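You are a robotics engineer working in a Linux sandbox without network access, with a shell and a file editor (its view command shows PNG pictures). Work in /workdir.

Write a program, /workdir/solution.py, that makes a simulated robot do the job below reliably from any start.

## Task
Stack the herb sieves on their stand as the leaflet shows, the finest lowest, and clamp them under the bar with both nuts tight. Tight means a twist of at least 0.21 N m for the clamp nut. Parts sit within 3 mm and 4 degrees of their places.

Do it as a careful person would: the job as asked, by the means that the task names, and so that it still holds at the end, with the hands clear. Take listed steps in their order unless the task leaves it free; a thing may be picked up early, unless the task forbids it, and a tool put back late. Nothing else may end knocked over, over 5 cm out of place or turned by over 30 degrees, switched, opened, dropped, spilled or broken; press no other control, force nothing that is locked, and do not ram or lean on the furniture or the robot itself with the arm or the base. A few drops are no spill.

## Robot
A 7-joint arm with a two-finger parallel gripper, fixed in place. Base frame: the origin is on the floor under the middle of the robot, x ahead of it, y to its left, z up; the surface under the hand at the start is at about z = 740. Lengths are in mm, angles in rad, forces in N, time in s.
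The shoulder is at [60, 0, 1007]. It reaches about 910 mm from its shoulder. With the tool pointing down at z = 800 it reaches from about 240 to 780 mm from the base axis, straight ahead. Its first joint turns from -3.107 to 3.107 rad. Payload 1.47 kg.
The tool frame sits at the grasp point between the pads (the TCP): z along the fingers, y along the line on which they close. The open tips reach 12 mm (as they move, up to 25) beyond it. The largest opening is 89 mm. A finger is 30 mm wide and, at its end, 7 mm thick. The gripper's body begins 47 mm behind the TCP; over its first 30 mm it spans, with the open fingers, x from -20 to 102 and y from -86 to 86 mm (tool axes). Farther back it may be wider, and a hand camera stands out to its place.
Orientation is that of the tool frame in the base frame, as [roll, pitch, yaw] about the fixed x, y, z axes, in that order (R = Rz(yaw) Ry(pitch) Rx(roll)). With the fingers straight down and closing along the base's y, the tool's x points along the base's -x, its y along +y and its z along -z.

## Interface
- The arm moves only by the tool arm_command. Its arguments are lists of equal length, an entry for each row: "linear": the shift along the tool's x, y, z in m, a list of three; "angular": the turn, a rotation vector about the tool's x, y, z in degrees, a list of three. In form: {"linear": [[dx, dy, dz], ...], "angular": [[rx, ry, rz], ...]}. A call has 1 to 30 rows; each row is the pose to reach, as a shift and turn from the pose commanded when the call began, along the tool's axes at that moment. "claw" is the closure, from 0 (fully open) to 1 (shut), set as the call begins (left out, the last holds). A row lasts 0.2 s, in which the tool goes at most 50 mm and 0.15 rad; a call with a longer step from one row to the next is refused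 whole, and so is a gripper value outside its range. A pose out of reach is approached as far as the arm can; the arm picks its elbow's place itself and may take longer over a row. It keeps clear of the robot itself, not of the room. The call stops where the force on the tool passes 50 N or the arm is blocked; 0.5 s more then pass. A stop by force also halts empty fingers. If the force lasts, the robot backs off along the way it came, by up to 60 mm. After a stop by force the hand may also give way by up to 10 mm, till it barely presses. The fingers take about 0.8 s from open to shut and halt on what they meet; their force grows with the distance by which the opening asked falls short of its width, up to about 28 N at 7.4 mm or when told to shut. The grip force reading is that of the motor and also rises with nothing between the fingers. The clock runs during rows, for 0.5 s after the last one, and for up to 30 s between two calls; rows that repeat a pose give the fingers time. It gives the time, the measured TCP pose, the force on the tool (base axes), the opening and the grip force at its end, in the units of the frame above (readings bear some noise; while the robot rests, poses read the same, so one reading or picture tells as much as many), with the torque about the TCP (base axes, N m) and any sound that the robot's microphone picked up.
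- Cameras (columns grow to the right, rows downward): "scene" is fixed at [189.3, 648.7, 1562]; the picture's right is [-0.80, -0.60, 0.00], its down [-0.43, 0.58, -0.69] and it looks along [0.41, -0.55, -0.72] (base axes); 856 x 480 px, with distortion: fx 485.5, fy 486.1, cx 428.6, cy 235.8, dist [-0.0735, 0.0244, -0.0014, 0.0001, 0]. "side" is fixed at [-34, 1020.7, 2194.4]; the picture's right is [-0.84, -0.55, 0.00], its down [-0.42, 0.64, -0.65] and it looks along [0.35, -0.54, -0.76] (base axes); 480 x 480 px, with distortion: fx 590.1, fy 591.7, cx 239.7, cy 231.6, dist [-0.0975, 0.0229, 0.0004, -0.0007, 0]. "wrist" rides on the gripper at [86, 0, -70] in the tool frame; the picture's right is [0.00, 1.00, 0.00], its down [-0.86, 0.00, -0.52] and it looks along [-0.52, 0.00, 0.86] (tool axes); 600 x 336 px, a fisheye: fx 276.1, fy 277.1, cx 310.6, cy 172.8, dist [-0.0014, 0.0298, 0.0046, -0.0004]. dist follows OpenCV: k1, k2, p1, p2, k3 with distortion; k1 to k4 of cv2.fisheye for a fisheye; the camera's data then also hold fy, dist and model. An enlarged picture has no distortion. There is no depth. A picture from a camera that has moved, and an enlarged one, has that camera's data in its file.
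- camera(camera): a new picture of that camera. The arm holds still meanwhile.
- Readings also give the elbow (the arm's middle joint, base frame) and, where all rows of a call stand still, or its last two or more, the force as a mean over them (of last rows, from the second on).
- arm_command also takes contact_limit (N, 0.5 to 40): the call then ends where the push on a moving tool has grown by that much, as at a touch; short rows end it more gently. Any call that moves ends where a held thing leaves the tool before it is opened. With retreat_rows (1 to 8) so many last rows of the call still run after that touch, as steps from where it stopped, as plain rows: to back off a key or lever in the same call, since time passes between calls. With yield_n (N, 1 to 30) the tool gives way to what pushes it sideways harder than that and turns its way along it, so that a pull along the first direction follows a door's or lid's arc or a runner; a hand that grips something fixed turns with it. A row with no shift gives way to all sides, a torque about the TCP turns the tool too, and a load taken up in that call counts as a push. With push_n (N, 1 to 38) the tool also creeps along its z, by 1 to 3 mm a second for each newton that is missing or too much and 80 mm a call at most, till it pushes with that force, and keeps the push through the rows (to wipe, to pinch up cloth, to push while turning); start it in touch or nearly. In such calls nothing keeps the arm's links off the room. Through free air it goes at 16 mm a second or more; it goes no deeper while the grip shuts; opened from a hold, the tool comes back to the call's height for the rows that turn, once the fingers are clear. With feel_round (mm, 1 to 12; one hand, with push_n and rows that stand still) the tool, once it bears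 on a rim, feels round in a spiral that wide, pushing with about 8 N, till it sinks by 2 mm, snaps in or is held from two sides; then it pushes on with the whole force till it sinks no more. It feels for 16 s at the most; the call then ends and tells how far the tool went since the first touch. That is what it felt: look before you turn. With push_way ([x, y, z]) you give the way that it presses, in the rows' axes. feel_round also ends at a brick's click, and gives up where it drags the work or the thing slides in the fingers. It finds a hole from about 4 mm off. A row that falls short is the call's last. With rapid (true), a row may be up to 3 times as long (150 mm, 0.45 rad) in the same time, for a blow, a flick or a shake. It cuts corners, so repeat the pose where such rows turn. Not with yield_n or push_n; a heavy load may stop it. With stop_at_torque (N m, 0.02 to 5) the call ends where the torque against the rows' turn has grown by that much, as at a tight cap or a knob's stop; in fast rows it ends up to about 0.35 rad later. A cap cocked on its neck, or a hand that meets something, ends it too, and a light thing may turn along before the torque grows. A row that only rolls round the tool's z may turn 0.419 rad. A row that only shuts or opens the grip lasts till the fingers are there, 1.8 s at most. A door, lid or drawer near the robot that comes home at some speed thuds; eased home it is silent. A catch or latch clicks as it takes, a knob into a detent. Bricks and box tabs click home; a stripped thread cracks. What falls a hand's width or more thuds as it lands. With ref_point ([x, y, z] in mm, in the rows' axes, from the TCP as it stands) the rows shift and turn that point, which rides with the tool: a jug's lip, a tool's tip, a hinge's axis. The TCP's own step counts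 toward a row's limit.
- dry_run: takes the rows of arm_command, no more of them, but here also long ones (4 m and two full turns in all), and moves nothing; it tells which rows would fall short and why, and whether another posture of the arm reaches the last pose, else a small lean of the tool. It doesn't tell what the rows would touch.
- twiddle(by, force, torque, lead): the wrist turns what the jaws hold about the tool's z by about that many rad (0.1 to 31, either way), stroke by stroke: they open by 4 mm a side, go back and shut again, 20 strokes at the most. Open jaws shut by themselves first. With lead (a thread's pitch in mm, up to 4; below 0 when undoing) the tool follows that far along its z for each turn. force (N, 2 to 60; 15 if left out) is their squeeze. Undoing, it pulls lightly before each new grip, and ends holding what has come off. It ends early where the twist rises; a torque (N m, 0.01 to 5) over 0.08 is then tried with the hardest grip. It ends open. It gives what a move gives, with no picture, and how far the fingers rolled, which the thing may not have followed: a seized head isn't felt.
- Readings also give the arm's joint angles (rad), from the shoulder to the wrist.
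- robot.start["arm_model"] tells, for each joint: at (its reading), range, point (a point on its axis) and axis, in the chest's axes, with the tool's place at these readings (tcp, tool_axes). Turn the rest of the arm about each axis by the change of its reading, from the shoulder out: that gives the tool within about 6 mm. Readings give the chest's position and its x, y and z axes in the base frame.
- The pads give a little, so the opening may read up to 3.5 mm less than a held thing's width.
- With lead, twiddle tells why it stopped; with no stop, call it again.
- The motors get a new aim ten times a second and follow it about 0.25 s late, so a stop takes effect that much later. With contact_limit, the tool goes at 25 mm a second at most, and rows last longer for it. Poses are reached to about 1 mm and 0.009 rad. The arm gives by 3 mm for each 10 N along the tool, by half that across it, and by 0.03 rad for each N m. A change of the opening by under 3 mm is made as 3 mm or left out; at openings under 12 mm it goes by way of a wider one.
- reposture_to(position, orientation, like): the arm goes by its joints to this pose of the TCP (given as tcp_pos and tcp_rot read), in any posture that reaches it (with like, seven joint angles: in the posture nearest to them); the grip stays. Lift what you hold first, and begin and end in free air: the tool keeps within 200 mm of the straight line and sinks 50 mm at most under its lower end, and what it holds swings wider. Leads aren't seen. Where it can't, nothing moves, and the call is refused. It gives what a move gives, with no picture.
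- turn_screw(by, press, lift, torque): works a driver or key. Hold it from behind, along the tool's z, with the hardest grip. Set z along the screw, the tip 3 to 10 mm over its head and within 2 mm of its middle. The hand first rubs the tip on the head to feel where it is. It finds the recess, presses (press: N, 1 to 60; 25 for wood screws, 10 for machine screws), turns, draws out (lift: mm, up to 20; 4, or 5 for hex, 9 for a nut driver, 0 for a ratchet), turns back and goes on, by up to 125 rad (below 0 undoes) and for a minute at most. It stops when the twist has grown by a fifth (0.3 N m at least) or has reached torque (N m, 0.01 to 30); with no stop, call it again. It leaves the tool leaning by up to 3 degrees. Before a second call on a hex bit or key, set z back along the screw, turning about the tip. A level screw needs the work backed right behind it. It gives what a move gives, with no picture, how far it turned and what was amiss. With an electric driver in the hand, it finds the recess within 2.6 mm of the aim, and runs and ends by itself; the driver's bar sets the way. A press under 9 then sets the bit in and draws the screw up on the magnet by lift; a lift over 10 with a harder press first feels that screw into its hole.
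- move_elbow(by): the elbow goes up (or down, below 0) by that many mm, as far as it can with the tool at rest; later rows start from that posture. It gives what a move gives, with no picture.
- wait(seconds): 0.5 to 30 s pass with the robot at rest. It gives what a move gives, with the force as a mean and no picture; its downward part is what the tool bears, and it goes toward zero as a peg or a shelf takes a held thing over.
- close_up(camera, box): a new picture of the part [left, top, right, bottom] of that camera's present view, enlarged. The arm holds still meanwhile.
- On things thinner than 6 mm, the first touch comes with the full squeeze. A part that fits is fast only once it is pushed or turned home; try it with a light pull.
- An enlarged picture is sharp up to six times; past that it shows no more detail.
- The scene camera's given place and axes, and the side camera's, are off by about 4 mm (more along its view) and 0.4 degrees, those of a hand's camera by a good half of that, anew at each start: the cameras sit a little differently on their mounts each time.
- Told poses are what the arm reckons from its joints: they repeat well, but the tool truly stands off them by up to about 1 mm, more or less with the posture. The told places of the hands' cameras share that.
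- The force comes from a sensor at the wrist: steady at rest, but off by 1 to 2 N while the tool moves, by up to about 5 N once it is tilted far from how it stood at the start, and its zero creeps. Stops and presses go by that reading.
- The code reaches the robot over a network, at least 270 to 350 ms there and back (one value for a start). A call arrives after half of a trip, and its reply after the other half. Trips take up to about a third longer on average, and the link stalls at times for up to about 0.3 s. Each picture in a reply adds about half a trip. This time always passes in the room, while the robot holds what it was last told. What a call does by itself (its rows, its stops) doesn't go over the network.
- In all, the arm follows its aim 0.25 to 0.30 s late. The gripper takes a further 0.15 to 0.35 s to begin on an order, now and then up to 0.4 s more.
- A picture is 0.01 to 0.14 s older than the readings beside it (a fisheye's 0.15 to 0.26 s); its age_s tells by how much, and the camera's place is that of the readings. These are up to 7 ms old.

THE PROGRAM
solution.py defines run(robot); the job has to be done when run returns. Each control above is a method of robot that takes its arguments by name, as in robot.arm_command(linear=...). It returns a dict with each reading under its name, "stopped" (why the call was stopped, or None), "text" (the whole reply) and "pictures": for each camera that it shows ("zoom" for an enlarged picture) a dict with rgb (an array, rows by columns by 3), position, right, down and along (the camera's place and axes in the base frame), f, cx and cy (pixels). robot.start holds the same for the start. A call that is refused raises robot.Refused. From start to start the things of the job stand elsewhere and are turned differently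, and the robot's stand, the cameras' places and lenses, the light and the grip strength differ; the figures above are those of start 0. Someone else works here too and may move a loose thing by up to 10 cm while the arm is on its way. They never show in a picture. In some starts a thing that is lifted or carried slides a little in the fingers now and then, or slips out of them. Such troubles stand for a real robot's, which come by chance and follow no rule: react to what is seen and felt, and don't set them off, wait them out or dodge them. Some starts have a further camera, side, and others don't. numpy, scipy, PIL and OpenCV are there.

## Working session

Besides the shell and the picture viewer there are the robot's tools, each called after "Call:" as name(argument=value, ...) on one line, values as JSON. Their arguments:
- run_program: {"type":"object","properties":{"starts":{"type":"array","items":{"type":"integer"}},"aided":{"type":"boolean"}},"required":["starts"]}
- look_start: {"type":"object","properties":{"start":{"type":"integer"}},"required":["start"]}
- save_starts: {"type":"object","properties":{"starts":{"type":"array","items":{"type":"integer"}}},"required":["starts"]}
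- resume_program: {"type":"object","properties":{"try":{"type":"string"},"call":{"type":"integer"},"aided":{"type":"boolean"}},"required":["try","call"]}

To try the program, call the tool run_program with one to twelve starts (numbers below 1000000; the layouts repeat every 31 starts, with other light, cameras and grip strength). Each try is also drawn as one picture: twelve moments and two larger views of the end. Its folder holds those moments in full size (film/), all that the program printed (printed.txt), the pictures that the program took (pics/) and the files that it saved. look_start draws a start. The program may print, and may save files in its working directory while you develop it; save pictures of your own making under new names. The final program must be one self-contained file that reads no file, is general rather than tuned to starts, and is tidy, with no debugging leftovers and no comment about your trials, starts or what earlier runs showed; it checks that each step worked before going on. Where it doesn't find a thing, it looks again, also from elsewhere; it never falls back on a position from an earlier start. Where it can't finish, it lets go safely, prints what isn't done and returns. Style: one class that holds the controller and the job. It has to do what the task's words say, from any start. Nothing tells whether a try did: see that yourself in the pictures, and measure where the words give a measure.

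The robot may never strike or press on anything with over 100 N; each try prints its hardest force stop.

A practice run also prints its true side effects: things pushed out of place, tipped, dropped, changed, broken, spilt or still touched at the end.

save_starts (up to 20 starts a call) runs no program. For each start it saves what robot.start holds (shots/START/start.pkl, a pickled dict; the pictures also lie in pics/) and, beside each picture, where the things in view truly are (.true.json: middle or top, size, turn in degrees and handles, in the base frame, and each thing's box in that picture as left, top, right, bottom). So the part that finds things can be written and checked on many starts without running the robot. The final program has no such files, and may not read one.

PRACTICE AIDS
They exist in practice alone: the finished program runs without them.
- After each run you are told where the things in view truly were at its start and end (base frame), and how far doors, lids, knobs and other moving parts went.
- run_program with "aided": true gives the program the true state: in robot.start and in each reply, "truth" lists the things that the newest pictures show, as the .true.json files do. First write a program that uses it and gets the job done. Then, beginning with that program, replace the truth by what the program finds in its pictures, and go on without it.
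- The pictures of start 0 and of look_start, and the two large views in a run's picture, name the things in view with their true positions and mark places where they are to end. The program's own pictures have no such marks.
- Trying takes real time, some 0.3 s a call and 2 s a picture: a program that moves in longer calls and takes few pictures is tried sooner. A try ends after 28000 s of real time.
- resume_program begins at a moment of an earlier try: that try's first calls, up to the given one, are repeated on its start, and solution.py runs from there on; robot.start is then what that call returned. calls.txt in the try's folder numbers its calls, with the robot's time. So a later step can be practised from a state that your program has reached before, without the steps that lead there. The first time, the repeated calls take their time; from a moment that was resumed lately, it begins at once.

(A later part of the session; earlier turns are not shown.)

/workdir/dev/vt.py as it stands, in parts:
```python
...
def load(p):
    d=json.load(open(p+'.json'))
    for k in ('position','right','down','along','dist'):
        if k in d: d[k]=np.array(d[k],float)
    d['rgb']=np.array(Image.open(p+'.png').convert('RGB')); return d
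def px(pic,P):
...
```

View /tmp/a.png

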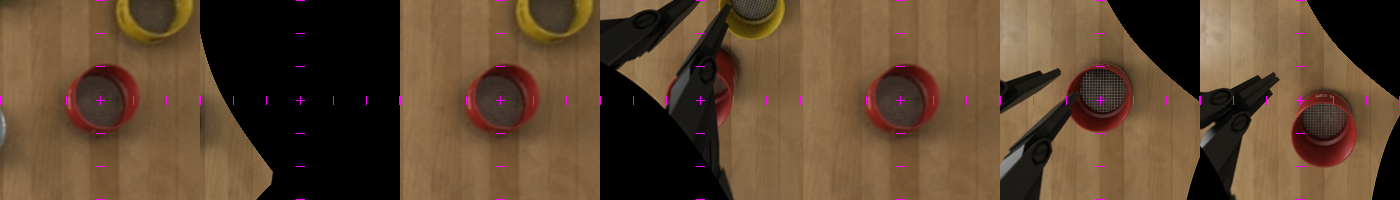

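Call:
run_program(starts=[2,5,7,9,12,14,15,16,17,19], aided=true)

```text
start 2: the program ran to its end; ended at 32 s after 19 calls; force stops 0; side effects: none; picture: runs/006_start2/film.png
truly, at the start (base frame, mm): sieve stand middle [438.0, 66.0, 832.0], turned -141.0 degrees; catch pan middle [576.0, -336.0, 756.0], turned -168.0 degrees; blue sieve middle [435.0, 259.0, 756.0], turned 25.0 degrees; green sieve middle [447.0, -159.0, 756.0], turned -117.0 degrees; yellow sieve middle [673.0, -140.0, 756.0], turned -74.0 degrees; red sieve middle [747.0, -343.0, 756.0], turned -138.0 degrees; sieve lid middle [786.0, 313.0, 756.0], turned 161.0 degrees; clamp bar middle [638.0, 55.0, 747.0], turned 64.0 degrees; clamp nut middle [568.0, 210.0, 748.0], turned 43.0 degrees; clamp nut middle [727.0, 148.0, 748.0], turned 73.0 degrees
truly, at the end (base frame, mm): sieve stand middle [438.0, 66.0, 832.0], turned -141.0 degrees; catch pan middle [576.0, -336.0, 756.0], turned -168.0 degrees; blue sieve middle [435.0, 259.0, 756.0], turned 25.0 degrees; green sieve middle [447.0, -159.0, 756.0], turned -117.0 degrees; yellow sieve middle [673.0, -140.0, 756.0], turned -74.0 degrees; red sieve middle [747.0, -343.0, 756.0], turned -138.0 degrees; sieve lid middle [786.0, 313.0, 756.0], turned 161.0 degrees; clamp bar middle [638.0, 55.0, 747.0], turned 64.0 degrees; clamp nut middle [568.0, 210.0, 748.0], turned 43.0 degrees; clamp nut middle [727.0, 148.0, 748.0], turned 73.0 degrees
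 t 6.3 p [560.2, -429.9, 1115.3] rot [-3.142, -0.543, 0.0] F [0.0, 0.5, -0.1] T [-0.05, 0.07, -0.03] op 88.9 0.1 q [-0.962, 0.349, 0.169, 1.339, 0.37, 1.098, -0.923]  
 t 10.1 p [559.8, -50.3, 1114.5] rot [-3.14, -0.543, -0.002] F [-0.3, 0.4, -0.3] T [-0.03, 0.04, -0.01] op 88.9 0.1 q [-0.691, -0.36, 0.49, 2.138, 0.363, 0.81, -0.365]  
 t 13.2 p [559.5, 329.4, 1115.2] rot [3.14, -0.539, 0.002] F [-0.1, 0.4, -0.3] T [-0.02, 0.05, 0.0] op 88.9 0.1 q [-1.21, -0.358, 1.695, 1.703, 0.087, 0.923, 0.541]  
 t 18.8 p [438.0, 67.1, 999.8] rot [-3.14, 0.0, 2.353] F [-0.2, 0.4, -0.5] T [-0.07, -0.03, 0.0] op 88.9 0.1 q [-0.262, -0.333, 0.389, 2.257, 0.133, 1.199, -2.295]  
zoom [216, 1, 404, 183] 2.67 times; it has an f, cx and cy of its own (600, 600, 3)
 t 22.9 p [437.8, 66.4, 1000.1] rot [-3.14, -0.002, 0.787] F [-0.3, -0.2, -0.4] T [0.03, -0.05, 0.0] op 88.9 0.1 q [-0.504, -0.38, 0.593, 2.255, 0.227, 1.216, -0.812]  
zoom [218, 0, 406, 182] 2.66 times; it has an f, cx and cy of its own (600, 600, 3)
 t 27.1 p [438.1, 65.6, 1000.0] rot [3.142, 0.002, -0.786] F [-0.7, 0.2, 0.0] T [-0.03, -0.08, 0.0] op 88.9 0.1 q [-0.841, -0.503, 0.855, 2.241, 0.391, 1.272, 0.613]  
zoom [215, 0, 404, 180] 2.65 times; it has an f, cx and cy of its own (600, 600, 3)
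 t 31.2 p [438.5, 66.0, 999.9] rot [-3.139, 0.002, -2.353] F [-0.2, 0.2, -0.6] T [-0.02, -0.02, -0.01] op 88.9 0.1 q [-1.161, -0.759, 1.033, 2.215, 0.642, 1.415, 1.96]  
zoom [214, 0, 403, 181] 2.65 times; it has an f, cx and cy of its own (600, 600, 3)

start 5: the program ran to its end; ended at 30 s after 19 calls; force stops 0; side effects: none; picture: runs/006_start5/film.png
truly, at the start (base frame, mm): sieve stand middle [503.0, 74.0, 832.0], turned -162.0 degrees; catch pan middle [398.0, -257.0, 756.0], turned -143.0 degrees; blue sieve middle [496.0, 274.0, 756.0], turned 162.0 degrees; green sieve middle [567.0, -158.0, 756.0], turned -172.0 degrees; yellow sieve middle [711.0, -158.0, 756.0], turned -88.0 degrees; red sieve middle [544.0, -360.0, 756.0], turned -88.0 degrees; sieve lid middle [804.0, 244.0, 756.0], turned 76.0 degrees; clamp bar middle [695.0, 61.0, 747.0], turned -120.0 degrees; clamp nut middle [698.0, 259.0, 748.0], turned 143.0 degrees; clamp nut middle [597.0, 328.0, 748.0], turned 59.0 degrees
truly, at the end (base frame, mm): sieve stand middle [503.0, 74.0, 832.0], turned -162.0 degrees; catch pan middle [398.0, -257.0, 756.0], turned -143.0 degrees; blue sieve middle [496.0, 274.0, 756.0], turned 162.0 degrees; green sieve middle [567.0, -158.0, 756.0], turned -172.0 degrees; yellow sieve middle [711.0, -158.0, 756.0], turned -88.0 degrees; red sieve middle [544.0, -360.0, 756.0], turned -88.0 degrees; sieve lid middle [804.0, 244.0, 756.0], turned 76.0 degrees; clamp bar middle [695.0, 61.0, 747.0], turned -120.0 degrees; clamp nut middle [698.0, 259.0, 748.0], turned 143.0 degrees; clamp nut middle [597.0, 328.0, 748.0], turned 59.0 degrees; leaflet middle [877.0, -77.0, 873.0], turned -89.0 degrees
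 t 5.9 p [560.1, 329.5, 1115.1] rot [-3.14, -0.541, 0.0] F [0.2, 0.7, -0.8] T [-0.12, 0.01, -0.06] op 88.8 0.0 q [0.738, 0.084, -0.051, 1.691, -0.401, 0.97, 0.85]  
 t 9.0 p [559.3, -49.3, 1115.3] rot [-3.14, -0.541, 0.002] F [0.2, 0.6, -0.9] T [-0.1, -0.02, -0.05] op 88.8 0.2 q [0.539, -0.38, -0.567, 2.142, -0.243, 0.791, 0.07]  
 t 12.2 p [558.9, -430.5, 1116.2] rot [-3.14, -0.539, 0.0] F [0.2, 0.2, -0.7] T [-0.06, 0.01, -0.02] op 88.8 0.1 q [1.541, -0.565, -2.03, 1.344, -0.195, 1.075, -0.623]  
 t 16.9 p [505.1, 74.2, 997.5] rot [-3.138, -0.005, -2.362] F [-0.1, -0.1, 0.0] T [0.01, -0.01, 0.0] op 88.8 0.0 q [1.581, 0.906, -1.878, 1.972, 0.843, 1.548, 1.873]  
zoom [217, 0, 407, 182] 2.63 times; it has an f, cx and cy of its own (600, 600, 3)
 t 20.8 p [503.5, 73.8, 999.9] rot [-3.142, 0.002, -0.783] F [-0.1, 0.0, 0.1] T [0.0, 0.0, 0.0] op 88.8 0.1 q [1.754, 0.548, -1.838, 2.011, 0.545, 1.332, 0.513]  
zoom [215, 0, 404, 182] 2.65 times; it has an f, cx and cy of its own (600, 600, 3)
 t 24.7 p [502.7, 74.5, 999.9] rot [3.138, -0.005, 0.786] F [-0.3, 0.1, 0.1] T [-0.02, -0.04, -0.01] op 88.8 0.1 q [2.046, 0.26, -1.981, 2.044, 0.257, 1.21, -0.826]  
zoom [215, 0, 403, 182] 2.66 times; it has an f, cx and cy of its own (600, 600, 3)
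 t 28.7 p [503.6, 73.6, 1000.7] rot [3.141, 0.002, 2.354] F [0.1, 0.2, 0.1] T [-0.02, 0.01, 0.0] op 88.8 0.1 q [2.309, 0.154, -2.197, 2.039, 0.133, 1.196, -2.297]  
zoom [217, 0, 405, 180] 2.66 times; it has an f, cx and cy of its own (600, 600, 3)

start 7: the program ran to its end; ended at 30 s after 19 calls; force stops 0; side effects: none; picture: runs/006_start7/film.png
truly, at the start (base frame, mm): sieve stand middle [510.0, -5.0, 832.0], turned 18.0 degrees; catch pan middle [515.0, -443.0, 756.0], turned 77.0 degrees; blue sieve middle [460.0, 201.0, 756.0], turned 162.0 degrees; green sieve middle [484.0, -252.0, 756.0], turned 13.0 degrees; yellow sieve middle [656.0, -297.0, 756.0], turned 30.0 degrees; red sieve middle [821.0, -396.0, 756.0], turned -166.0 degrees; sieve lid middle [797.0, 312.0, 756.0], turned -8.0 degrees; clamp bar middle [697.0, -31.0, 747.0], turned 108.0 degrees; clamp nut middle [562.0, 387.0, 748.0], turned 174.0 degrees; clamp nut middle [626.0, 368.0, 748.0], turned 132.0 degrees
truly, at the end (base frame, mm): sieve stand middle [510.0, -5.0, 832.0], turned 18.0 degrees; catch pan middle [515.0, -443.0, 756.0], turned 77.0 degrees; blue sieve middle [460.0, 201.0, 756.0], turned 162.0 degrees; green sieve middle [484.0, -252.0, 756.0], turned 13.0 degrees; yellow sieve middle [656.0, -297.0, 756.0], turned 30.0 degrees; red sieve middle [821.0, -396.0, 756.0], turned -166.0 degrees; sieve lid middle [797.0, 312.0, 756.0], turned -8.0 degrees; clamp bar middle [697.0, -31.0, 747.0], turned 108.0 degrees; clamp nut middle [562.0, 387.0, 748.0], turned 174.0 degrees; clamp nut middle [626.0, 368.0, 748.0], turned 132.0 degrees; leaflet middle [871.0, 2.0, 873.0], turned -90.0 degrees
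 t 6.2 p [560.0, -429.7, 1115.5] rot [-3.141, -0.538, -0.002] F [0.1, 0.2, -0.2] T [-0.03, -0.01, -0.01] op 88.8 0.1 q [-0.953, 0.351, 0.161, 1.335, 0.367, 1.105, -0.918]  
 t 9.2 p [559.5, -50.5, 1114.0] rot [3.14, -0.541, 0.0] F [0.2, 0.0, 0.0] T [-0.02, 0.02, 0.0] op 88.8 0.1 q [-0.689, -0.36, 0.489, 2.14, 0.358, 0.81, -0.361]  
 t 12.2 p [559.0, 330.8, 1115.3] rot [-3.141, -0.541, 0.0] F [0.5, 1.0, 0.1] T [-0.11, 0.08, -0.05] op 88.8 0.1 q [-1.199, -0.377, 1.674, 1.703, 0.117, 0.925, 0.525]  
 t 16.9 p [510.4, -5.3, 999.5] rot [3.135, -0.002, 2.358] F [0.2, 0.6, 0.2] T [-0.08, 0.03, 0.0] op 88.8 0.0 q [-0.475, -0.096, 0.442, 2.044, 0.052, 1.182, -2.412]  
zoom [215, 0, 404, 180] 2.65 times; it has an f, cx and cy of its own (600, 600, 3)
 t 20.9 p [510.4, -4.9, 1000.3] rot [3.138, 0.009, 0.782] F [0.1, 0.0, -0.1] T [0.0, 0.02, 0.0] op 88.8 0.0 q [-0.503, -0.091, 0.478, 2.033, 0.037, 1.192, -0.822]  
zoom [214, 0, 403, 179] 2.65 times; it has an f, cx and cy of its own (600, 600, 3)
 t 24.9 p [510.0, -5.8, 1000.5] rot [-3.137, -0.002, -0.787] F [0.1, 0.3, 0.4] T [-0.04, 0.03, 0.0] op 88.8 0.0 q [-0.656, -0.11, 0.616, 2.044, 0.072, 1.183, 0.717]  
zoom [216, 0, 404, 183] 2.66 times; it has an f, cx and cy of its own (600, 600, 3)
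 t 28.9 p [510.3, -5.2, 999.6] rot [3.141, 0.002, -2.353] F [0.3, 0.0, -0.2] T [-0.01, 0.05, 0.0] op 88.8 0.1 q [-0.796, -0.119, 0.75, 2.042, 0.089, 1.185, 2.269]  
zoom [217, 0, 406, 182] 2.65 times; it has an f, cx and cy of its own (600, 600, 3)

start 9: the program ran to its end; ended at 31 s after 19 calls; force stops 0; side effects: none; picture: runs/006_start9/film.png
truly, at the start (base frame, mm): sieve stand middle [567.0, 17.0, 832.0], turned 31.0 degrees; catch pan middle [371.0, -228.0, 756.0], turned 112.0 degrees; blue sieve middle [471.0, 212.0, 756.0], turned -11.0 degrees; green sieve middle [527.0, -219.0, 756.0], turned 117.0 degrees; yellow sieve middle [663.0, -200.0, 756.0], turned -1.0 degrees; red sieve middle [810.0, -390.0, 756.0], turned -116.0 degrees; sieve lid middle [665.0, 447.0, 756.0], turned -162.0 degrees; clamp bar middle [727.0, 7.0, 747.0], turned 80.0 degrees; clamp nut middle [497.0, 478.0, 748.0], turned 15.0 degrees; clamp nut middle [575.0, 224.0, 748.0], turned 123.0 degrees
truly, at the end (base frame, mm): sieve stand middle [567.0, 17.0, 832.0], turned 31.0 degrees; catch pan middle [371.0, -228.0, 756.0], turned 112.0 degrees; blue sieve middle [471.0, 212.0, 756.0], turned -11.0 degrees; green sieve middle [527.0, -219.0, 756.0], turned 117.0 degrees; yellow sieve middle [663.0, -200.0, 756.0], turned -1.0 degrees; red sieve middle [810.0, -390.0, 756.0], turned -116.0 degrees; sieve lid middle [665.0, 447.0, 756.0], turned -162.0 degrees; clamp bar middle [727.0, 7.0, 747.0], turned 80.0 degrees; clamp nut middle [497.0, 478.0, 748.0], turned 15.0 degrees; clamp nut middle [575.0, 224.0, 748.0], turned 123.0 degrees; leaflet middle [892.0, 11.0, 873.0], turned -90.0 degrees
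 t 6.2 p [559.7, 330.5, 1114.7] rot [-3.14, -0.541, -0.004] F [0.0, -0.2, 0.0] T [0.02, -0.01, 0.02] op 89.0 0.0 q [0.799, 0.086, -0.115, 1.693, -0.394, 0.969, 0.85]  
 t 9.2 p [561.1, -50.2, 1115.5] rot [-3.138, -0.541, 0.0] F [-0.1, 0.2, 0.2] T [-0.01, -0.01, 0.0] op 89.0 0.1 q [0.562, -0.379, -0.588, 2.135, -0.25, 0.792, 0.075]  
 t 12.5 p [561.9, -430.2, 1117.3] rot [-3.14, -0.541, 0.005] F [0.2, 0.0, 0.5] T [-0.01, 0.03, 0.0] op 89.0 0.0 q [1.559, -0.571, -2.042, 1.326, -0.194, 1.084, -0.625]  
 t 17.3 p [567.7, 16.3, 997.3] rot [-3.133, -0.003, -2.363] F [0.0, -0.2, -0.1] T [0.03, 0.0, 0.0] op 89.0 0.1 q [2.075, -0.269, -1.922, 1.82, -0.278, 1.237, 2.599]  
zoom [218, 0, 409, 182] 2.62 times; it has an f, cx and cy of its own (600, 600, 3)
 t 21.5 p [567.3, 17.6, 1000.2] rot [-3.138, 0.003, -0.782] F [-0.1, -0.2, -0.3] T [0.03, -0.01, 0.01] op 89.0 0.1 q [1.944, -0.531, -1.641, 1.789, -0.541, 1.346, 1.206]  
zoom [217, 0, 406, 181] 2.65 times; it has an f, cx and cy of its own (600, 600, 3)
 t 25.6 p [566.9, 17.0, 999.6] rot [-3.138, 0.007, 0.785] F [0.2, -0.4, -0.1] T [0.05, 0.02, 0.0] op 89.0 0.2 q [1.97, -0.834, -1.459, 1.751, -0.826, 1.538, -0.176]  
zoom [215, 0, 405, 180] 2.63 times; it has an f, cx and cy of its own (600, 600, 3)
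 t 29.9 p [567.4, 16.4, 1000.5] rot [3.138, 0.0, 2.354] F [0.1, -0.1, -0.2] T [0.01, 0.01, 0.0] op 89.0 0.1 q [2.021, -1.073, -1.314, 1.733, -1.031, 1.71, -1.635]  
zoom [214, 0, 403, 180] 2.65 times; it has an f, cx and cy of its own (600, 600, 3)

start 12: the program ran to its end; ended at 31 s after 19 calls; force stops 0; side effects: none; picture: runs/006_start12/film.png
truly, at the start (base frame, mm): sieve stand middle [430.0, 113.0, 832.0], turned 154.0 degrees; catch pan middle [430.0, -353.0, 756.0], turned 102.0 degrees; blue sieve middle [550.0, 443.0, 756.0], turned 163.0 degrees; green sieve middle [422.0, -96.0, 756.0], turned 8.0 degrees; yellow sieve middle [706.0, -150.0, 756.0], turned -88.0 degrees; red sieve middle [583.0, -288.0, 756.0], turned -150.0 degrees; sieve lid middle [693.0, 441.0, 756.0], turned -7.0 degrees; clamp bar middle [715.0, 17.0, 747.0], turned 116.0 degrees; clamp nut middle [644.0, 271.0, 748.0], turned 122.0 degrees; clamp nut middle [720.0, 197.0, 748.0], turned 31.0 degrees
truly, at the end (base frame, mm): sieve stand middle [430.0, 113.0, 832.0], turned 154.0 degrees; catch pan middle [430.0, -353.0, 756.0], turned 102.0 degrees; blue sieve middle [550.0, 443.0, 756.0], turned 163.0 degrees; green sieve middle [422.0, -96.0, 756.0], turned 8.0 degrees; yellow sieve middle [706.0, -150.0, 756.0], turned -88.0 degrees; red sieve middle [583.0, -288.0, 756.0], turned -150.0 degrees; sieve lid middle [693.0, 441.0, 756.0], turned -7.0 degrees; clamp bar middle [715.0, 17.0, 747.0], turned 116.0 degrees; clamp nut middle [644.0, 271.0, 748.0], turned 122.0 degrees; clamp nut middle [720.0, 197.0, 748.0], turned 31.0 degrees
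 t 6.3 p [560.0, 329.6, 1114.5] rot [-3.138, -0.541, -0.005] F [-0.3, 0.0, -0.3] T [-0.01, -0.05, 0.0] op 88.8 0.1 q [0.956, 0.086, -0.281, 1.696, -0.377, 0.962, 0.84]  
 t 9.4 p [560.6, -48.8, 1116.2] rot [-3.14, -0.541, 0.003] F [-0.2, 0.5, -0.4] T [-0.05, -0.06, -0.01] op 88.8 0.1 q [0.747, -0.436, -0.73, 2.128, -0.377, 0.822, 0.166]  
 t 12.5 p [561.2, -430.8, 1116.9] rot [-3.14, -0.539, 0.007] F [-0.4, 0.6, 0.0] T [-0.06, -0.08, -0.03] op 88.8 0.0 q [1.497, -0.66, -1.89, 1.318, -0.351, 1.11, -0.546]  
 t 17.5 p [433.7, 113.9, 996.8] rot [-3.138, -0.005, -2.365] F [0.0, -0.3, 0.0] T [0.05, 0.0, 0.01] op 88.8 0.0 q [0.405, -0.281, -0.096, 2.243, -0.035, 1.183, 2.691]  
zoom [218, 0, 409, 181] 2.62 times; it has an f, cx and cy of its own (600, 600, 3)
 t 21.6 p [430.2, 112.3, 1000.5] rot [-3.14, -0.003, -0.78] F [0.0, -0.1, 0.2] T [0.01, 0.02, 0.01] op 88.8 0.1 q [0.66, -0.319, -0.325, 2.251, -0.112, 1.192, 1.173]  
zoom [217, 1, 405, 183] 2.67 times; it has an f, cx and cy of its own (600, 600, 3)
 t 26.0 p [430.4, 112.9, 999.4] rot [3.142, -0.002, 0.78] F [0.1, 0.4, -0.2] T [-0.05, 0.03, 0.01] op 88.8 0.1 q [0.887, -0.349, -0.524, 2.25, -0.183, 1.201, -0.325]  
zoom [215, 0, 403, 183] 2.66 times; it has an f, cx and cy of its own (600, 600, 3)
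 t 30.1 p [429.5, 113.6, 1000.1] rot [-3.141, -0.003, 2.363] F [0.0, 0.1, 0.0] T [-0.01, 0.01, 0.0] op 88.8 0.0 q [1.159, -0.422, -0.747, 2.241, -0.297, 1.236, -1.805]  
zoom [215, 0, 403, 182] 2.66 times; it has an f, cx and cy of its own (600, 600, 3)

start 14: the program ran to its end; ended at 31 s after 19 calls; force stops 0; side effects: none; picture: runs/006_start14/film.png
truly, at the start (base frame, mm): sieve stand middle [504.0, -60.0, 832.0], turned -88.0 degrees; catch pan middle [533.0, -401.0, 756.0], turned 59.0 degrees; blue sieve middle [661.0, 148.0, 756.0], turned 66.0 degrees; green sieve middle [553.0, -243.0, 756.0], turned -147.0 degrees; yellow sieve middle [694.0, -246.0, 756.0], turned -83.0 degrees; red sieve middle [792.0, -378.0, 756.0], turned 176.0 degrees; sieve lid middle [663.0, 293.0, 756.0], turned 161.0 degrees; clamp bar middle [471.0, 146.0, 747.0], turned -7.0 degrees; clamp nut middle [680.0, 438.0, 748.0], turned -161.0 degrees; clamp nut middle [515.0, 339.0, 748.0], turned 79.0 degrees
truly, at the end (base frame, mm): sieve stand middle [504.0, -60.0, 832.0], turned -88.0 degrees; catch pan middle [533.0, -401.0, 756.0], turned 59.0 degrees; blue sieve middle [661.0, 148.0, 756.0], turned 66.0 degrees; green sieve middle [553.0, -243.0, 756.0], turned -147.0 degrees; yellow sieve middle [694.0, -246.0, 756.0], turned -83.0 degrees; red sieve middle [792.0, -378.0, 756.0], turned 176.0 degrees; sieve lid middle [663.0, 293.0, 756.0], turned 161.0 degrees; clamp bar middle [471.0, 146.0, 747.0], turned -7.0 degrees; clamp nut middle [680.0, 438.0, 748.0], turned -161.0 degrees; clamp nut middle [515.0, 339.0, 748.0], turned 79.0 degrees; leaflet middle [877.0, -54.0, 873.0], turned -92.0 degrees
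 t 5.6 p [560.2, 329.7, 1115.7] rot [3.142, -0.545, 0.002] F [0.4, -0.1, 0.4] T [0.01, 0.08, 0.0] op 88.8 0.0 q [0.911, 0.084, -0.234, 1.695, -0.384, 0.962, 0.838]  
 t 8.5 p [558.9, -50.0, 1114.5] rot [-3.138, -0.539, 0.002] F [0.9, 0.1, -0.1] T [-0.01, 0.1, 0.01] op 88.8 0.0 q [0.691, -0.424, -0.689, 2.138, -0.342, 0.812, 0.14]  
 t 12.2 p [558.3, -428.9, 1117.2] rot [3.14, -0.538, -0.003] F [0.1, 0.1, 0.1] T [-0.01, 0.02, -0.01] op 88.8 0.0 q [1.489, -0.621, -1.916, 1.346, -0.305, 1.091, -0.557]  
 t 17.7 p [504.1, -61.4, 998.7] rot [-3.134, 0.0, -2.361] F [0.1, -0.1, 0.2] T [0.0, 0.01, -0.01] op 88.8 0.0 q [1.377, 0.731, -1.859, 2.005, 0.702, 1.422, 1.67]  
zoom [219, 0, 408, 182] 2.65 times; it has an f, cx and cy of its own (600, 600, 3)
 t 21.7 p [504.3, -60.2, 999.5] rot [3.139, 0.004, -0.782] F [0.2, 0.3, -0.1] T [-0.04, 0.02, -0.01] op 88.8 0.0 q [1.593, 0.361, -1.88, 2.03, 0.363, 1.251, 0.354]  
zoom [216, 0, 405, 182] 2.65 times; it has an f, cx and cy of its own (600, 600, 3)
 t 25.7 p [504.4, -59.6, 999.7] rot [3.141, 0.0, 0.79] F [-0.2, 0.3, -0.3] T [-0.03, -0.01, 0.0] op 88.8 0.2 q [1.868, 0.197, -2.073, 2.042, 0.185, 1.203, -1.073]  
zoom [215, 0, 404, 182] 2.65 times; it has an f, cx and cy of its own (600, 600, 3)
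 t 29.7 p [503.8, -59.6, 1000.3] rot [3.141, -0.002, 2.349] F [0.2, 0.1, 0.0] T [-0.02, 0.01, 0.01] op 88.8 0.1 q [2.049, 0.154, -2.234, 2.044, 0.131, 1.196, -2.588]  
zoom [215, 0, 404, 181] 2.65 times; it has an f, cx and cy of its own (600, 600, 3)

start 15: the program ran to its end; ended at 30 s after 19 calls; force stops 0; side effects: none; picture: runs/006_start15/film.png
truly, at the start (base frame, mm): sieve stand middle [444.0, -155.0, 832.0], turned -10.0 degrees; catch pan middle [419.0, -523.0, 756.0], turned -164.0 degrees; blue sieve middle [585.0, 80.0, 756.0], turned -56.0 degrees; green sieve middle [472.0, -359.0, 756.0], turned -148.0 degrees; yellow sieve middle [676.0, -379.0, 756.0], turned -122.0 degrees; red sieve middle [660.0, -597.0, 756.0], turned 102.0 degrees; sieve lid middle [353.0, 242.0, 756.0], turned -106.0 degrees; clamp bar middle [667.0, -155.0, 747.0], turned 123.0 degrees; clamp nut middle [714.0, 211.0, 748.0], turned -160.0 degrees; clamp nut middle [605.0, -25.0, 748.0], turned -25.0 degrees
truly, at the end (base frame, mm): sieve stand middle [444.0, -155.0, 832.0], turned -10.0 degrees; catch pan middle [419.0, -523.0, 756.0], turned -164.0 degrees; blue sieve middle [585.0, 80.0, 756.0], turned -56.0 degrees; green sieve middle [472.0, -359.0, 756.0], turned -148.0 degrees; yellow sieve middle [676.0, -379.0, 756.0], turned -122.0 degrees; red sieve middle [660.0, -597.0, 756.0], turned 102.0 degrees; sieve lid middle [353.0, 242.0, 756.0], turned -106.0 degrees; clamp bar middle [667.0, -155.0, 747.0], turned 123.0 degrees; clamp nut middle [714.0, 211.0, 748.0], turned -160.0 degrees; clamp nut middle [605.0, -25.0, 748.0], turned -25.0 degrees
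 t 5.9 p [560.0, 330.4, 1115.0] rot [-3.141, -0.544, 0.0] F [0.4, -0.1, 0.3] T [0.02, 0.07, 0.0] op 88.8 0.0 q [0.801, 0.084, -0.117, 1.695, -0.4, 0.967, 0.852]  
 t 8.8 p [559.6, -49.7, 1115.3] rot [-3.14, -0.544, 0.004] F [0.0, 0.6, 0.0] T [-0.04, -0.01, -0.03] op 88.8 0.1 q [0.569, -0.389, -0.592, 2.142, -0.262, 0.789, 0.082]  
 t 11.8 p [559.1, -429.9, 1115.6] rot [-3.138, -0.538, 0.0] F [0.6, 0.1, 0.6] T [0.0, 0.1, -0.01] op 88.8 0.1 q [1.541, -0.569, -2.026, 1.34, -0.202, 1.08, -0.618]  
 t 16.6 p [444.4, -156.1, 999.2] rot [-3.136, -0.005, -2.367] F [0.5, -0.3, 0.1] T [0.02, 0.06, 0.0] op 88.8 0.0 q [1.403, 0.592, -2.021, 2.136, 0.539, 1.323, 1.529]  
zoom [217, 0, 406, 183] 2.65 times; it has an f, cx and cy of its own (600, 600, 3)
 t 20.6 p [445.1, -154.7, 999.4] rot [-3.138, 0.0, -0.777] F [0.0, -0.1, 0.1] T [0.03, 0.0, 0.0] op 88.8 0.0 q [1.73, 0.353, -2.229, 2.154, 0.298, 1.223, 0.143]  
zoom [216, 0, 405, 181] 2.65 times; it has an f, cx and cy of its own (600, 600, 3)
 t 24.6 p [443.7, -154.3, 1000.4] rot [3.141, 0.007, 0.782] F [-0.3, 0.0, 0.3] T [0.0, -0.05, 0.0] op 88.8 0.1 q [1.974, 0.278, -2.428, 2.157, 0.187, 1.204, -1.323]  
zoom [217, 0, 406, 179] 2.65 times; it has an f, cx and cy of its own (600, 600, 3)
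 t 28.7 p [443.8, -155.5, 999.7] rot [3.141, -0.006, 2.353] F [0.3, -0.2, -0.1] T [0.04, 0.04, 0.0] op 88.8 0.0 q [2.157, 0.239, -2.594, 2.157, 0.136, 1.197, -2.852]  
zoom [217, 0, 405, 183] 2.66 times; it has an f, cx and cy of its own (600, 600, 3)

start 16: the program ran to its end; ended at 31 s after 19 calls; force stops 0; side effects: none; picture: runs/006_start16/film.png
truly, at the start (base frame, mm): sieve stand middle [545.0, 65.0, 832.0], turned -170.0 degrees; catch pan middle [496.0, -358.0, 756.0], turned 47.0 degrees; blue sieve middle [472.0, 256.0, 756.0], turned -75.0 degrees; green sieve middle [527.0, -98.0, 756.0], turned 86.0 degrees; yellow sieve middle [675.0, -103.0, 756.0], turned -104.0 degrees; red sieve middle [700.0, -240.0, 756.0], turned -6.0 degrees; sieve lid middle [702.0, 426.0, 756.0], turned 17.0 degrees; clamp bar middle [719.0, 146.0, 747.0], turned -74.0 degrees; clamp nut middle [595.0, 222.0, 748.0], turned -113.0 degrees; clamp nut middle [636.0, 310.0, 748.0], turned 78.0 degrees
truly, at the end (base frame, mm): sieve stand middle [545.0, 65.0, 832.0], turned -170.0 degrees; catch pan middle [496.0, -358.0, 756.0], turned 47.0 degrees; blue sieve middle [472.0, 256.0, 756.0], turned -75.0 degrees; green sieve middle [527.0, -98.0, 756.0], turned 86.0 degrees; yellow sieve middle [675.0, -103.0, 756.0], turned -104.0 degrees; red sieve middle [700.0, -240.0, 756.0], turned -6.0 degrees; sieve lid middle [702.0, 426.0, 756.0], turned 17.0 degrees; clamp bar middle [719.0, 146.0, 747.0], turned -74.0 degrees; clamp nut middle [595.0, 222.0, 748.0], turned -113.0 degrees; clamp nut middle [636.0, 310.0, 748.0], turned 78.0 degrees; leaflet middle [889.0, 19.0, 873.0], turned -91.0 degrees
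 t 5.9 p [560.4, 329.8, 1114.3] rot [-3.141, -0.536, -0.002] F [0.2, -0.2, 0.3] T [0.03, 0.04, 0.0] op 88.7 0.2 q [0.778, 0.087, -0.094, 1.688, -0.393, 0.976, 0.846]  
 t 8.8 p [559.9, -49.8, 1115.4] rot [-3.136, -0.543, 0.0] F [0.1, 0.0, 0.2] T [0.01, 0.03, -0.02] op 88.7 0.1 q [0.672, -0.415, -0.674, 2.136, -0.326, 0.805, 0.129]  
 t 12.5 p [560.1, -429.3, 1117.8] rot [3.135, -0.546, 0.002] F [0.1, 0.0, 0.0] T [0.01, 0.02, -0.01] op 88.7 0.1 q [1.497, -0.607, -1.939, 1.351, -0.281, 1.073, -0.572]  
 t 17.2 p [544.9, 64.5, 1000.2] rot [-3.138, 0.0, -2.358] F [0.2, -0.2, 0.0] T [0.03, 0.02, 0.01] op 88.7 0.1 q [1.433, 0.798, -1.73, 1.838, 0.785, 1.494, 1.918]  
zoom [217, 0, 406, 181] 2.65 times; it has an f, cx and cy of its own (600, 600, 3)
 t 21.9 p [545.1, 64.6, 1000.4] rot [3.138, 0.006, -0.786] F [0.1, 0.1, -0.1] T [-0.01, 0.02, 0.0] op 88.7 0.0 q [1.477, 0.44, -1.559, 1.864, 0.459, 1.307, 0.574]  
zoom [215, 0, 404, 181] 2.65 times; it has an f, cx and cy of its own (600, 600, 3)
 t 25.8 p [544.7, 64.8, 999.9] rot [-3.141, 0.0, 0.789] F [0.1, 0.2, 0.0] T [-0.03, 0.02, 0.0] op 88.7 0.1 q [1.335, 0.138, -1.262, 1.892, 0.14, 1.213, -0.763]  
zoom [215, 0, 404, 181] 2.65 times; it has an f, cx and cy of its own (600, 600, 3)
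 t 29.8 p [545.2, 65.6, 999.8] rot [3.14, 0.0, 2.354] F [0.1, 0.0, -0.2] T [0.01, 0.01, -0.01] op 88.7 0.0 q [1.152, 0.089, -1.054, 1.894, 0.084, 1.204, -2.283]  
zoom [215, 0, 404, 181] 2.65 times; it has an f, cx and cy of its own (600, 600, 3)

start 17: the program ran to its end; ended at 32 s after 19 calls; force stops 0; side effects: none; picture: runs/006_start17/film.png
truly, at the start (base frame, mm): sieve stand middle [554.0, -29.0, 832.0], turned 177.0 degrees; catch pan middle [503.0, -359.0, 756.0], turned 98.0 degrees; blue sieve middle [497.0, 203.0, 756.0], turned -99.0 degrees; green sieve middle [527.0, -203.0, 756.0], turned 35.0 degrees; yellow sieve middle [725.0, -204.0, 756.0], turned 166.0 degrees; red sieve middle [829.0, -357.0, 756.0], turned -120.0 degrees; sieve lid middle [713.0, 158.0, 756.0], turned -85.0 degrees; clamp bar middle [744.0, -3.0, 747.0], turned -81.0 degrees; clamp nut middle [472.0, 340.0, 748.0], turned -178.0 degrees; clamp nut middle [666.0, 321.0, 748.0], turned -69.0 degrees
truly, at the end (base frame, mm): sieve stand middle [554.0, -29.0, 832.0], turned 177.0 degrees; catch pan middle [503.0, -359.0, 756.0], turned 98.0 degrees; blue sieve middle [497.0, 203.0, 756.0], turned -99.0 degrees; green sieve middle [527.0, -203.0, 756.0], turned 35.0 degrees; yellow sieve middle [725.0, -204.0, 756.0], turned 166.0 degrees; red sieve middle [829.0, -357.0, 756.0], turned -120.0 degrees; sieve lid middle [713.0, 158.0, 756.0], turned -85.0 degrees; clamp bar middle [744.0, -3.0, 747.0], turned -81.0 degrees; clamp nut middle [472.0, 340.0, 748.0], turned -178.0 degrees; clamp nut middle [666.0, 321.0, 748.0], turned -69.0 degrees; leaflet middle [931.0, -23.0, 873.0], turned -90.0 degrees
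 t 6.2 p [560.2, -430.5, 1114.1] rot [3.138, -0.539, 0.002] F [-0.1, -0.1, -0.2] T [0.01, -0.01, 0.0] op 88.8 0.1 q [-1.037, 0.354, 0.271, 1.344, 0.323, 1.087, -0.901]  
 t 9.9 p [560.3, -50.4, 1117.1] rot [-3.142, -0.541, 0.0] F [-0.1, -0.1, 0.1] T [-0.01, 0.01, 0.0] op 88.8 0.0 q [-0.803, -0.379, 0.581, 2.122, 0.419, 0.836, -0.401]  
 t 13.0 p [559.0, 331.2, 1116.3] rot [3.14, -0.541, 0.0] F [-0.9, -0.1, 0.3] T [0.01, -0.07, 0.01] op 88.8 0.0 q [-1.189, -0.487, 1.593, 1.693, 0.276, 0.949, 0.426]  
 t 17.9 p [555.8, -29.5, 998.3] rot [3.133, -0.002, 2.356] F [-0.2, -0.2, -0.2] T [0.02, -0.01, -0.02] op 88.8 0.1 q [-0.691, 0.084, 0.651, 1.871, -0.047, 1.199, -2.381]  
zoom [213, 0, 403, 181] 2.63 times; it has an f, cx and cy of its own (600, 600, 3)
 t 22.8 p [553.4, -28.7, 1000.0] rot [-3.141, 0.004, 0.784] F [0.0, -0.3, -0.3] T [0.04, 0.02, 0.0] op 88.8 0.0 q [-0.59, 0.075, 0.552, 1.869, -0.044, 1.211, -0.81]  
zoom [215, 0, 404, 181] 2.65 times; it has an f, cx and cy of its own (600, 600, 3)
 t 26.9 p [553.7, -29.0, 999.8] rot [-3.14, 0.003, -0.786] F [-0.3, -0.1, 0.0] T [0.02, -0.04, -0.01] op 88.8 0.0 q [-0.503, 0.072, 0.457, 1.869, -0.031, 1.21, 0.75]  
zoom [216, 0, 405, 181] 2.65 times; it has an f, cx and cy of its own (600, 600, 3)
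 t 30.9 p [554.4, -28.6, 1000.4] rot [-3.138, -0.002, -2.358] F [-0.3, -0.2, -0.1] T [0.03, -0.03, -0.01] op 88.8 0.0 q [-0.421, 0.07, 0.375, 1.868, -0.031, 1.208, 2.325]  
zoom [217, 0, 406, 181] 2.65 times; it has an f, cx and cy of its own (600, 600, 3)

start 19: the program ran to its end; ended at 32 s after 19 calls; force stops 0; side effects: none; picture: runs/006_start19/film.png
truly, at the start (base frame, mm): sieve stand middle [480.0, -178.0, 832.0], turned -80.0 degrees; catch pan middle [462.0, -522.0, 756.0], turned -73.0 degrees; blue sieve middle [668.0, 95.0, 756.0], turned 171.0 degrees; green sieve middle [463.0, -383.0, 756.0], turned -15.0 degrees; yellow sieve middle [646.0, -237.0, 756.0], turned -120.0 degrees; red sieve middle [757.0, -485.0, 756.0], turned -72.0 degrees; sieve lid middle [814.0, 196.0, 756.0], turned -85.0 degrees; clamp bar middle [663.0, -104.0, 747.0], turned 23.0 degrees; clamp nut middle [558.0, -14.0, 748.0], turned 24.0 degrees; clamp nut middle [437.0, -31.0, 748.0], turned 82.0 degrees
truly, at the end (base frame, mm): sieve stand middle [480.0, -178.0, 832.0], turned -80.0 degrees; catch pan middle [462.0, -522.0, 756.0], turned -73.0 degrees; blue sieve middle [668.0, 95.0, 756.0], turned 171.0 degrees; green sieve middle [463.0, -383.0, 756.0], turned -15.0 degrees; yellow sieve middle [646.0, -237.0, 756.0], turned -120.0 degrees; red sieve middle [757.0, -485.0, 756.0], turned -72.0 degrees; sieve lid middle [814.0, 196.0, 756.0], turned -85.0 degrees; clamp bar middle [663.0, -104.0, 747.0], turned 23.0 degrees; clamp nut middle [558.0, -14.0, 748.0], turned 24.0 degrees; clamp nut middle [437.0, -31.0, 748.0], turned 82.0 degrees; leaflet middle [871.0, -174.0, 873.0], turned -90.0 degrees
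 t 6.4 p [559.9, -430.2, 1114.9] rot [-3.136, -0.541, 0.0] F [0.1, -0.1, 0.0] T [0.01, 0.02, 0.02] op 88.8 0.0 q [-1.114, 0.365, 0.368, 1.34, 0.284, 1.087, -0.88]  
 t 9.5 p [560.5, -49.8, 1113.1] rot [3.136, -0.539, -0.002] F [-0.1, -0.5, -0.1] T [0.08, -0.02, 0.07] op 88.8 0.0 q [-0.93, -0.414, 0.688, 2.128, 0.492, 0.846, -0.45]  
 t 12.5 p [560.4, 329.8, 1114.9] rot [3.138, -0.539, -0.002] F [-0.1, -0.3, 0.1] T [0.05, -0.02, 0.06] op 88.8 0.1 q [-1.204, -0.62, 1.518, 1.682, 0.457, 0.993, 0.314]  
 t 17.4 p [483.3, -178.4, 998.5] rot [3.135, 0.0, 2.367] F [0.2, -0.4, 0.2] T [0.05, 0.02, 0.02] op 88.8 0.0 q [-0.679, -0.058, 0.272, 2.012, 0.023, 1.182, -2.782]  
zoom [210, 0, 401, 180] 2.62 times; it has an f, cx and cy of its own (600, 600, 3)
 t 21.9 p [479.7, -177.1, 1000.1] rot [3.14, -0.002, 0.78] F [0.0, -0.3, 0.1] T [0.04, 0.01, 0.01] op 88.8 0.0 q [-0.688, -0.072, 0.279, 2.021, 0.021, 1.185, -1.196]  
zoom [216, 1, 404, 183] 2.67 times; it has an f, cx and cy of its own (600, 600, 3)
 t 26.3 p [479.8, -178.4, 1000.3] rot [3.138, 0.002, -0.787] F [0.2, -0.4, 0.0] T [0.06, 0.03, 0.01] op 88.8 0.0 q [-0.698, -0.066, 0.29, 2.016, 0.017, 1.192, 0.37]  
zoom [216, 0, 405, 182] 2.65 times; it has an f, cx and cy of its own (600, 600, 3)
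 t 30.8 p [480.0, -177.7, 999.0] rot [-3.141, -0.004, -2.358] F [0.1, -0.1, 0.1] T [0.02, 0.01, 0.01] op 88.8 0.1 q [-0.71, -0.066, 0.302, 2.019, 0.019, 1.187, 1.943]  
zoom [215, 0, 405, 181] 2.63 times; it has an f, cx and cy of its own (600, 600, 3)
```

```bash
cd /workdir; cat > /tmp/t.py <<'EOF'
import sys,pickle; sys.path.insert(0,'/workdir/dev')
from vt import *
rows=[]
for s in (2,9,14,7):
    D,st=pickle.load(open(f'runs/006_start{s}/data.pkl','rb'))
    rows.append(np.hstack([d[2]['rgb'] for d in D[:3]]))
Image.fromarray(np.vstack(rows)).resize((1500,1120)).save('/tmp/a.png')
EOF
python3 /tmp/t.py
```

```text
(no output)
```

View /tmp/a.png

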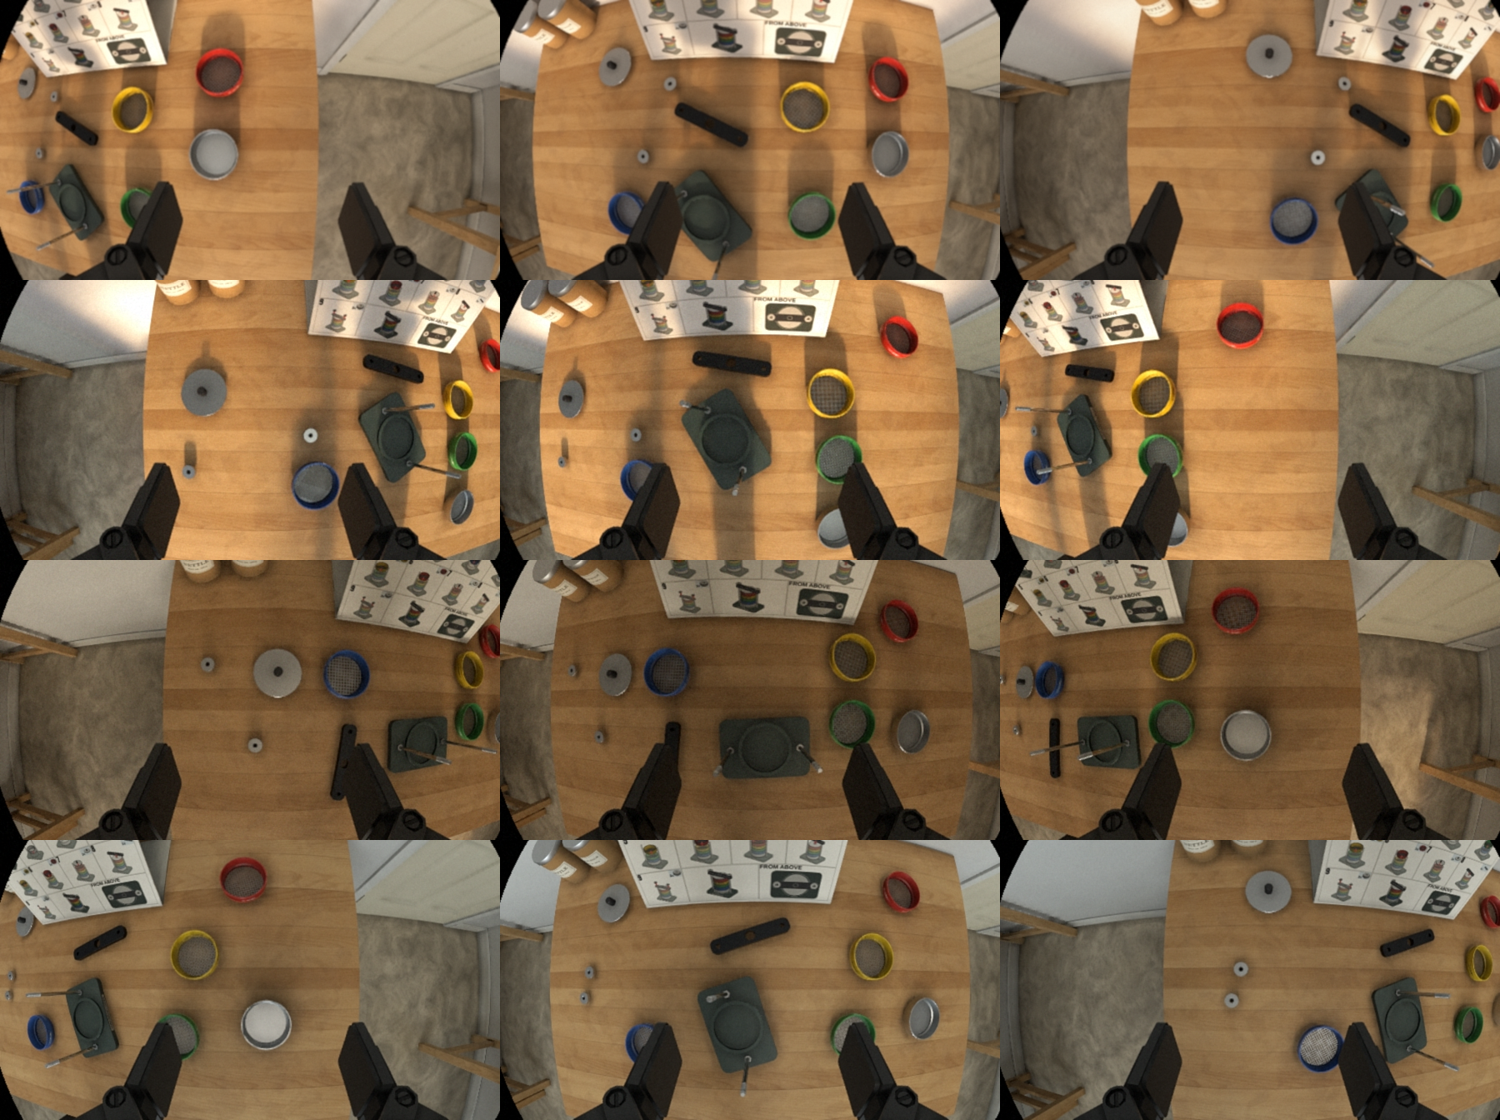

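```bash
cd /workdir; cat > /tmp/t.py <<'EOF'
import sys,pickle,glob; sys.path.insert(0,'/workdir/dev')
from vt import *
from collections import defaultdict
th=np.linspace(0,6.28,60)
res=defaultdict(list)
def feat(rgb):
    L=np.log(cv2.GaussianBlur(rgb.astype(np.float32),(0,0),0.7)+4); return np.dstack([L[...,0]-L[...,1],L[...,1]-L[...,2],L.mean(2)])
for f in sorted(glob.glob('runs/006_start*/data.pkl')):
    D,st=pickle.load(open(f,'rb'))
    for tag,rd,pic,tr in D[:3]:
        F=feat(pic['rgb'])
        def smp(P):
            u=px(pic,P); ok=(u[:,0]>60)&(u[:,0]<540)&(u[:,1]>2)&((u[:,1]<210)|((abs(u[:,0]-310)<85)&(u[:,1]<333))); u=np.round(u[ok]).astype(int); return F[u[:,1],u[:,0]]
        X,Y=np.meshgrid(np.arange(280,760,8.),np.arange(-520,420,8.)); P=np.c_[X.ravel(),Y.ravel(),740+0*X.ravel()]
        W=smp(P); w=np.median(W,0); res['woodabs'].append(w[None])
        keep=np.ones(len(P),bool)
        for t in st['truth']+tr: keep&=np.hypot(*(P[:,:2]-t['centre'][:2]).T)>t['size'][0]/2+(120 if 'stand' in t['name'] else 30)
        res['wood'].append(smp(P[keep])-w)
        for t in tr:
            c=t['centre']; n=t['name']; ring=lambda r,z: np.c_[c[0]+r*np.cos(th),c[1]+r*np.sin(th),z+0*th]
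            a=np.radians(t['yaw']); e=np.array([np.cos(a),np.sin(a),0])
            if n.endswith(' sieve'): res[n].append(smp(ring(47,771))-w); res['mesh'].append(smp(ring(15,750))-w)
            if n=='catch pan': res[n].append(smp(ring(35,773))-w)
            if n=='sieve lid': res[n].append(smp(ring(40,751))-w); res['knob'].append(smp(ring(3,765))-w)
            if n=='clamp nut': res[n].append(smp(ring(9.5,756))-w)
            if n=='sieve stand': res[n].append(smp(ring(40,759))-w)
            if n=='clamp bar': res[n].append(smp(np.array([c[0],c[1],755])+np.r_[-55:-20,20:55][:,None]*e)-w)
for k,v in res.items():
    v=np.vstack(v); print('%-13s'%k,len(v),*[np.percentile(v[:,i],[0.5,5,50,95,99.5]) for i in range(3)])
EOF
python3 /tmp/t.py
```

```text
woodabs       30 [0.24 0.24 0.29 0.32 0.32] [0.38 0.39 0.43 0.5  0.51] [4.24 4.34 4.62 4.81 4.89]
wood          47768 [-0.06 -0.04  0.01  0.05  0.07] [-0.08 -0.05  0.01  0.06  0.1 ] [-0.26 -0.11  0.07  0.24  0.32]
sieve stand   950 [-0.45 -0.43 -0.35 -0.3  -0.27] [-0.45 -0.42 -0.31 -0.28 -0.24] [-1.29 -1.08 -0.7  -0.42 -0.3 ]
catch pan     653 [-0.34 -0.3  -0.24 -0.22 -0.21] [-0.46 -0.42 -0.36 -0.33 -0.3 ] [-0.5  -0.36  0.19  0.69  0.83]
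blue sieve    913 [-0.84 -0.73 -0.37 -0.11 -0.03] [-1.04 -0.96 -0.69 -0.32 -0.09] [-1.15 -0.91 -0.38  0.08  0.29]
mesh          4365 [-0.32 -0.27 -0.13  0.01  0.11] [-0.43 -0.39 -0.24 -0.12  0.04] [-0.81 -0.62 -0.27  0.12  0.32]
green sieve   718 [-1.09 -0.95 -0.55 -0.21 -0.04] [-0.33 -0.27  0.04  0.4   0.56] [-1.26 -1.02 -0.31 -0.    0.1 ]
yellow sieve  1366 [-0.21 -0.1  -0.05  0.    0.04] [-0.12  0.08  0.52  1.25  1.63] [-0.91 -0.59 -0.13  0.13  0.31]
red sieve     1117 [-0.12  0.06  0.55  1.05  1.19] [-0.32 -0.28 -0.15  0.    0.13] [-1.4  -1.15 -0.47 -0.12  0.06]
sieve lid     1191 [-0.32 -0.3  -0.24 -0.18 -0.11] [-0.47 -0.42 -0.35 -0.3  -0.19] [-0.26 -0.15  0.13  0.46  0.48]
knob          1140 [-0.28 -0.25 -0.22 -0.19 -0.16] [-0.43 -0.4  -0.36 -0.32 -0.28] [-1.24 -1.14 -0.85 -0.36 -0.18]
clamp bar     1833 [-0.35 -0.31 -0.26 -0.2  -0.17] [-0.5  -0.46 -0.38 -0.33 -0.3 ] [-1.62 -1.49 -1.25 -1.02 -0.75]
clamp nut     2318 [-0.33 -0.3  -0.23 -0.12 -0.05] [-0.47 -0.41 -0.35 -0.22 -0.07] [-0.37 -0.08  0.24  0.52  0.68]
```

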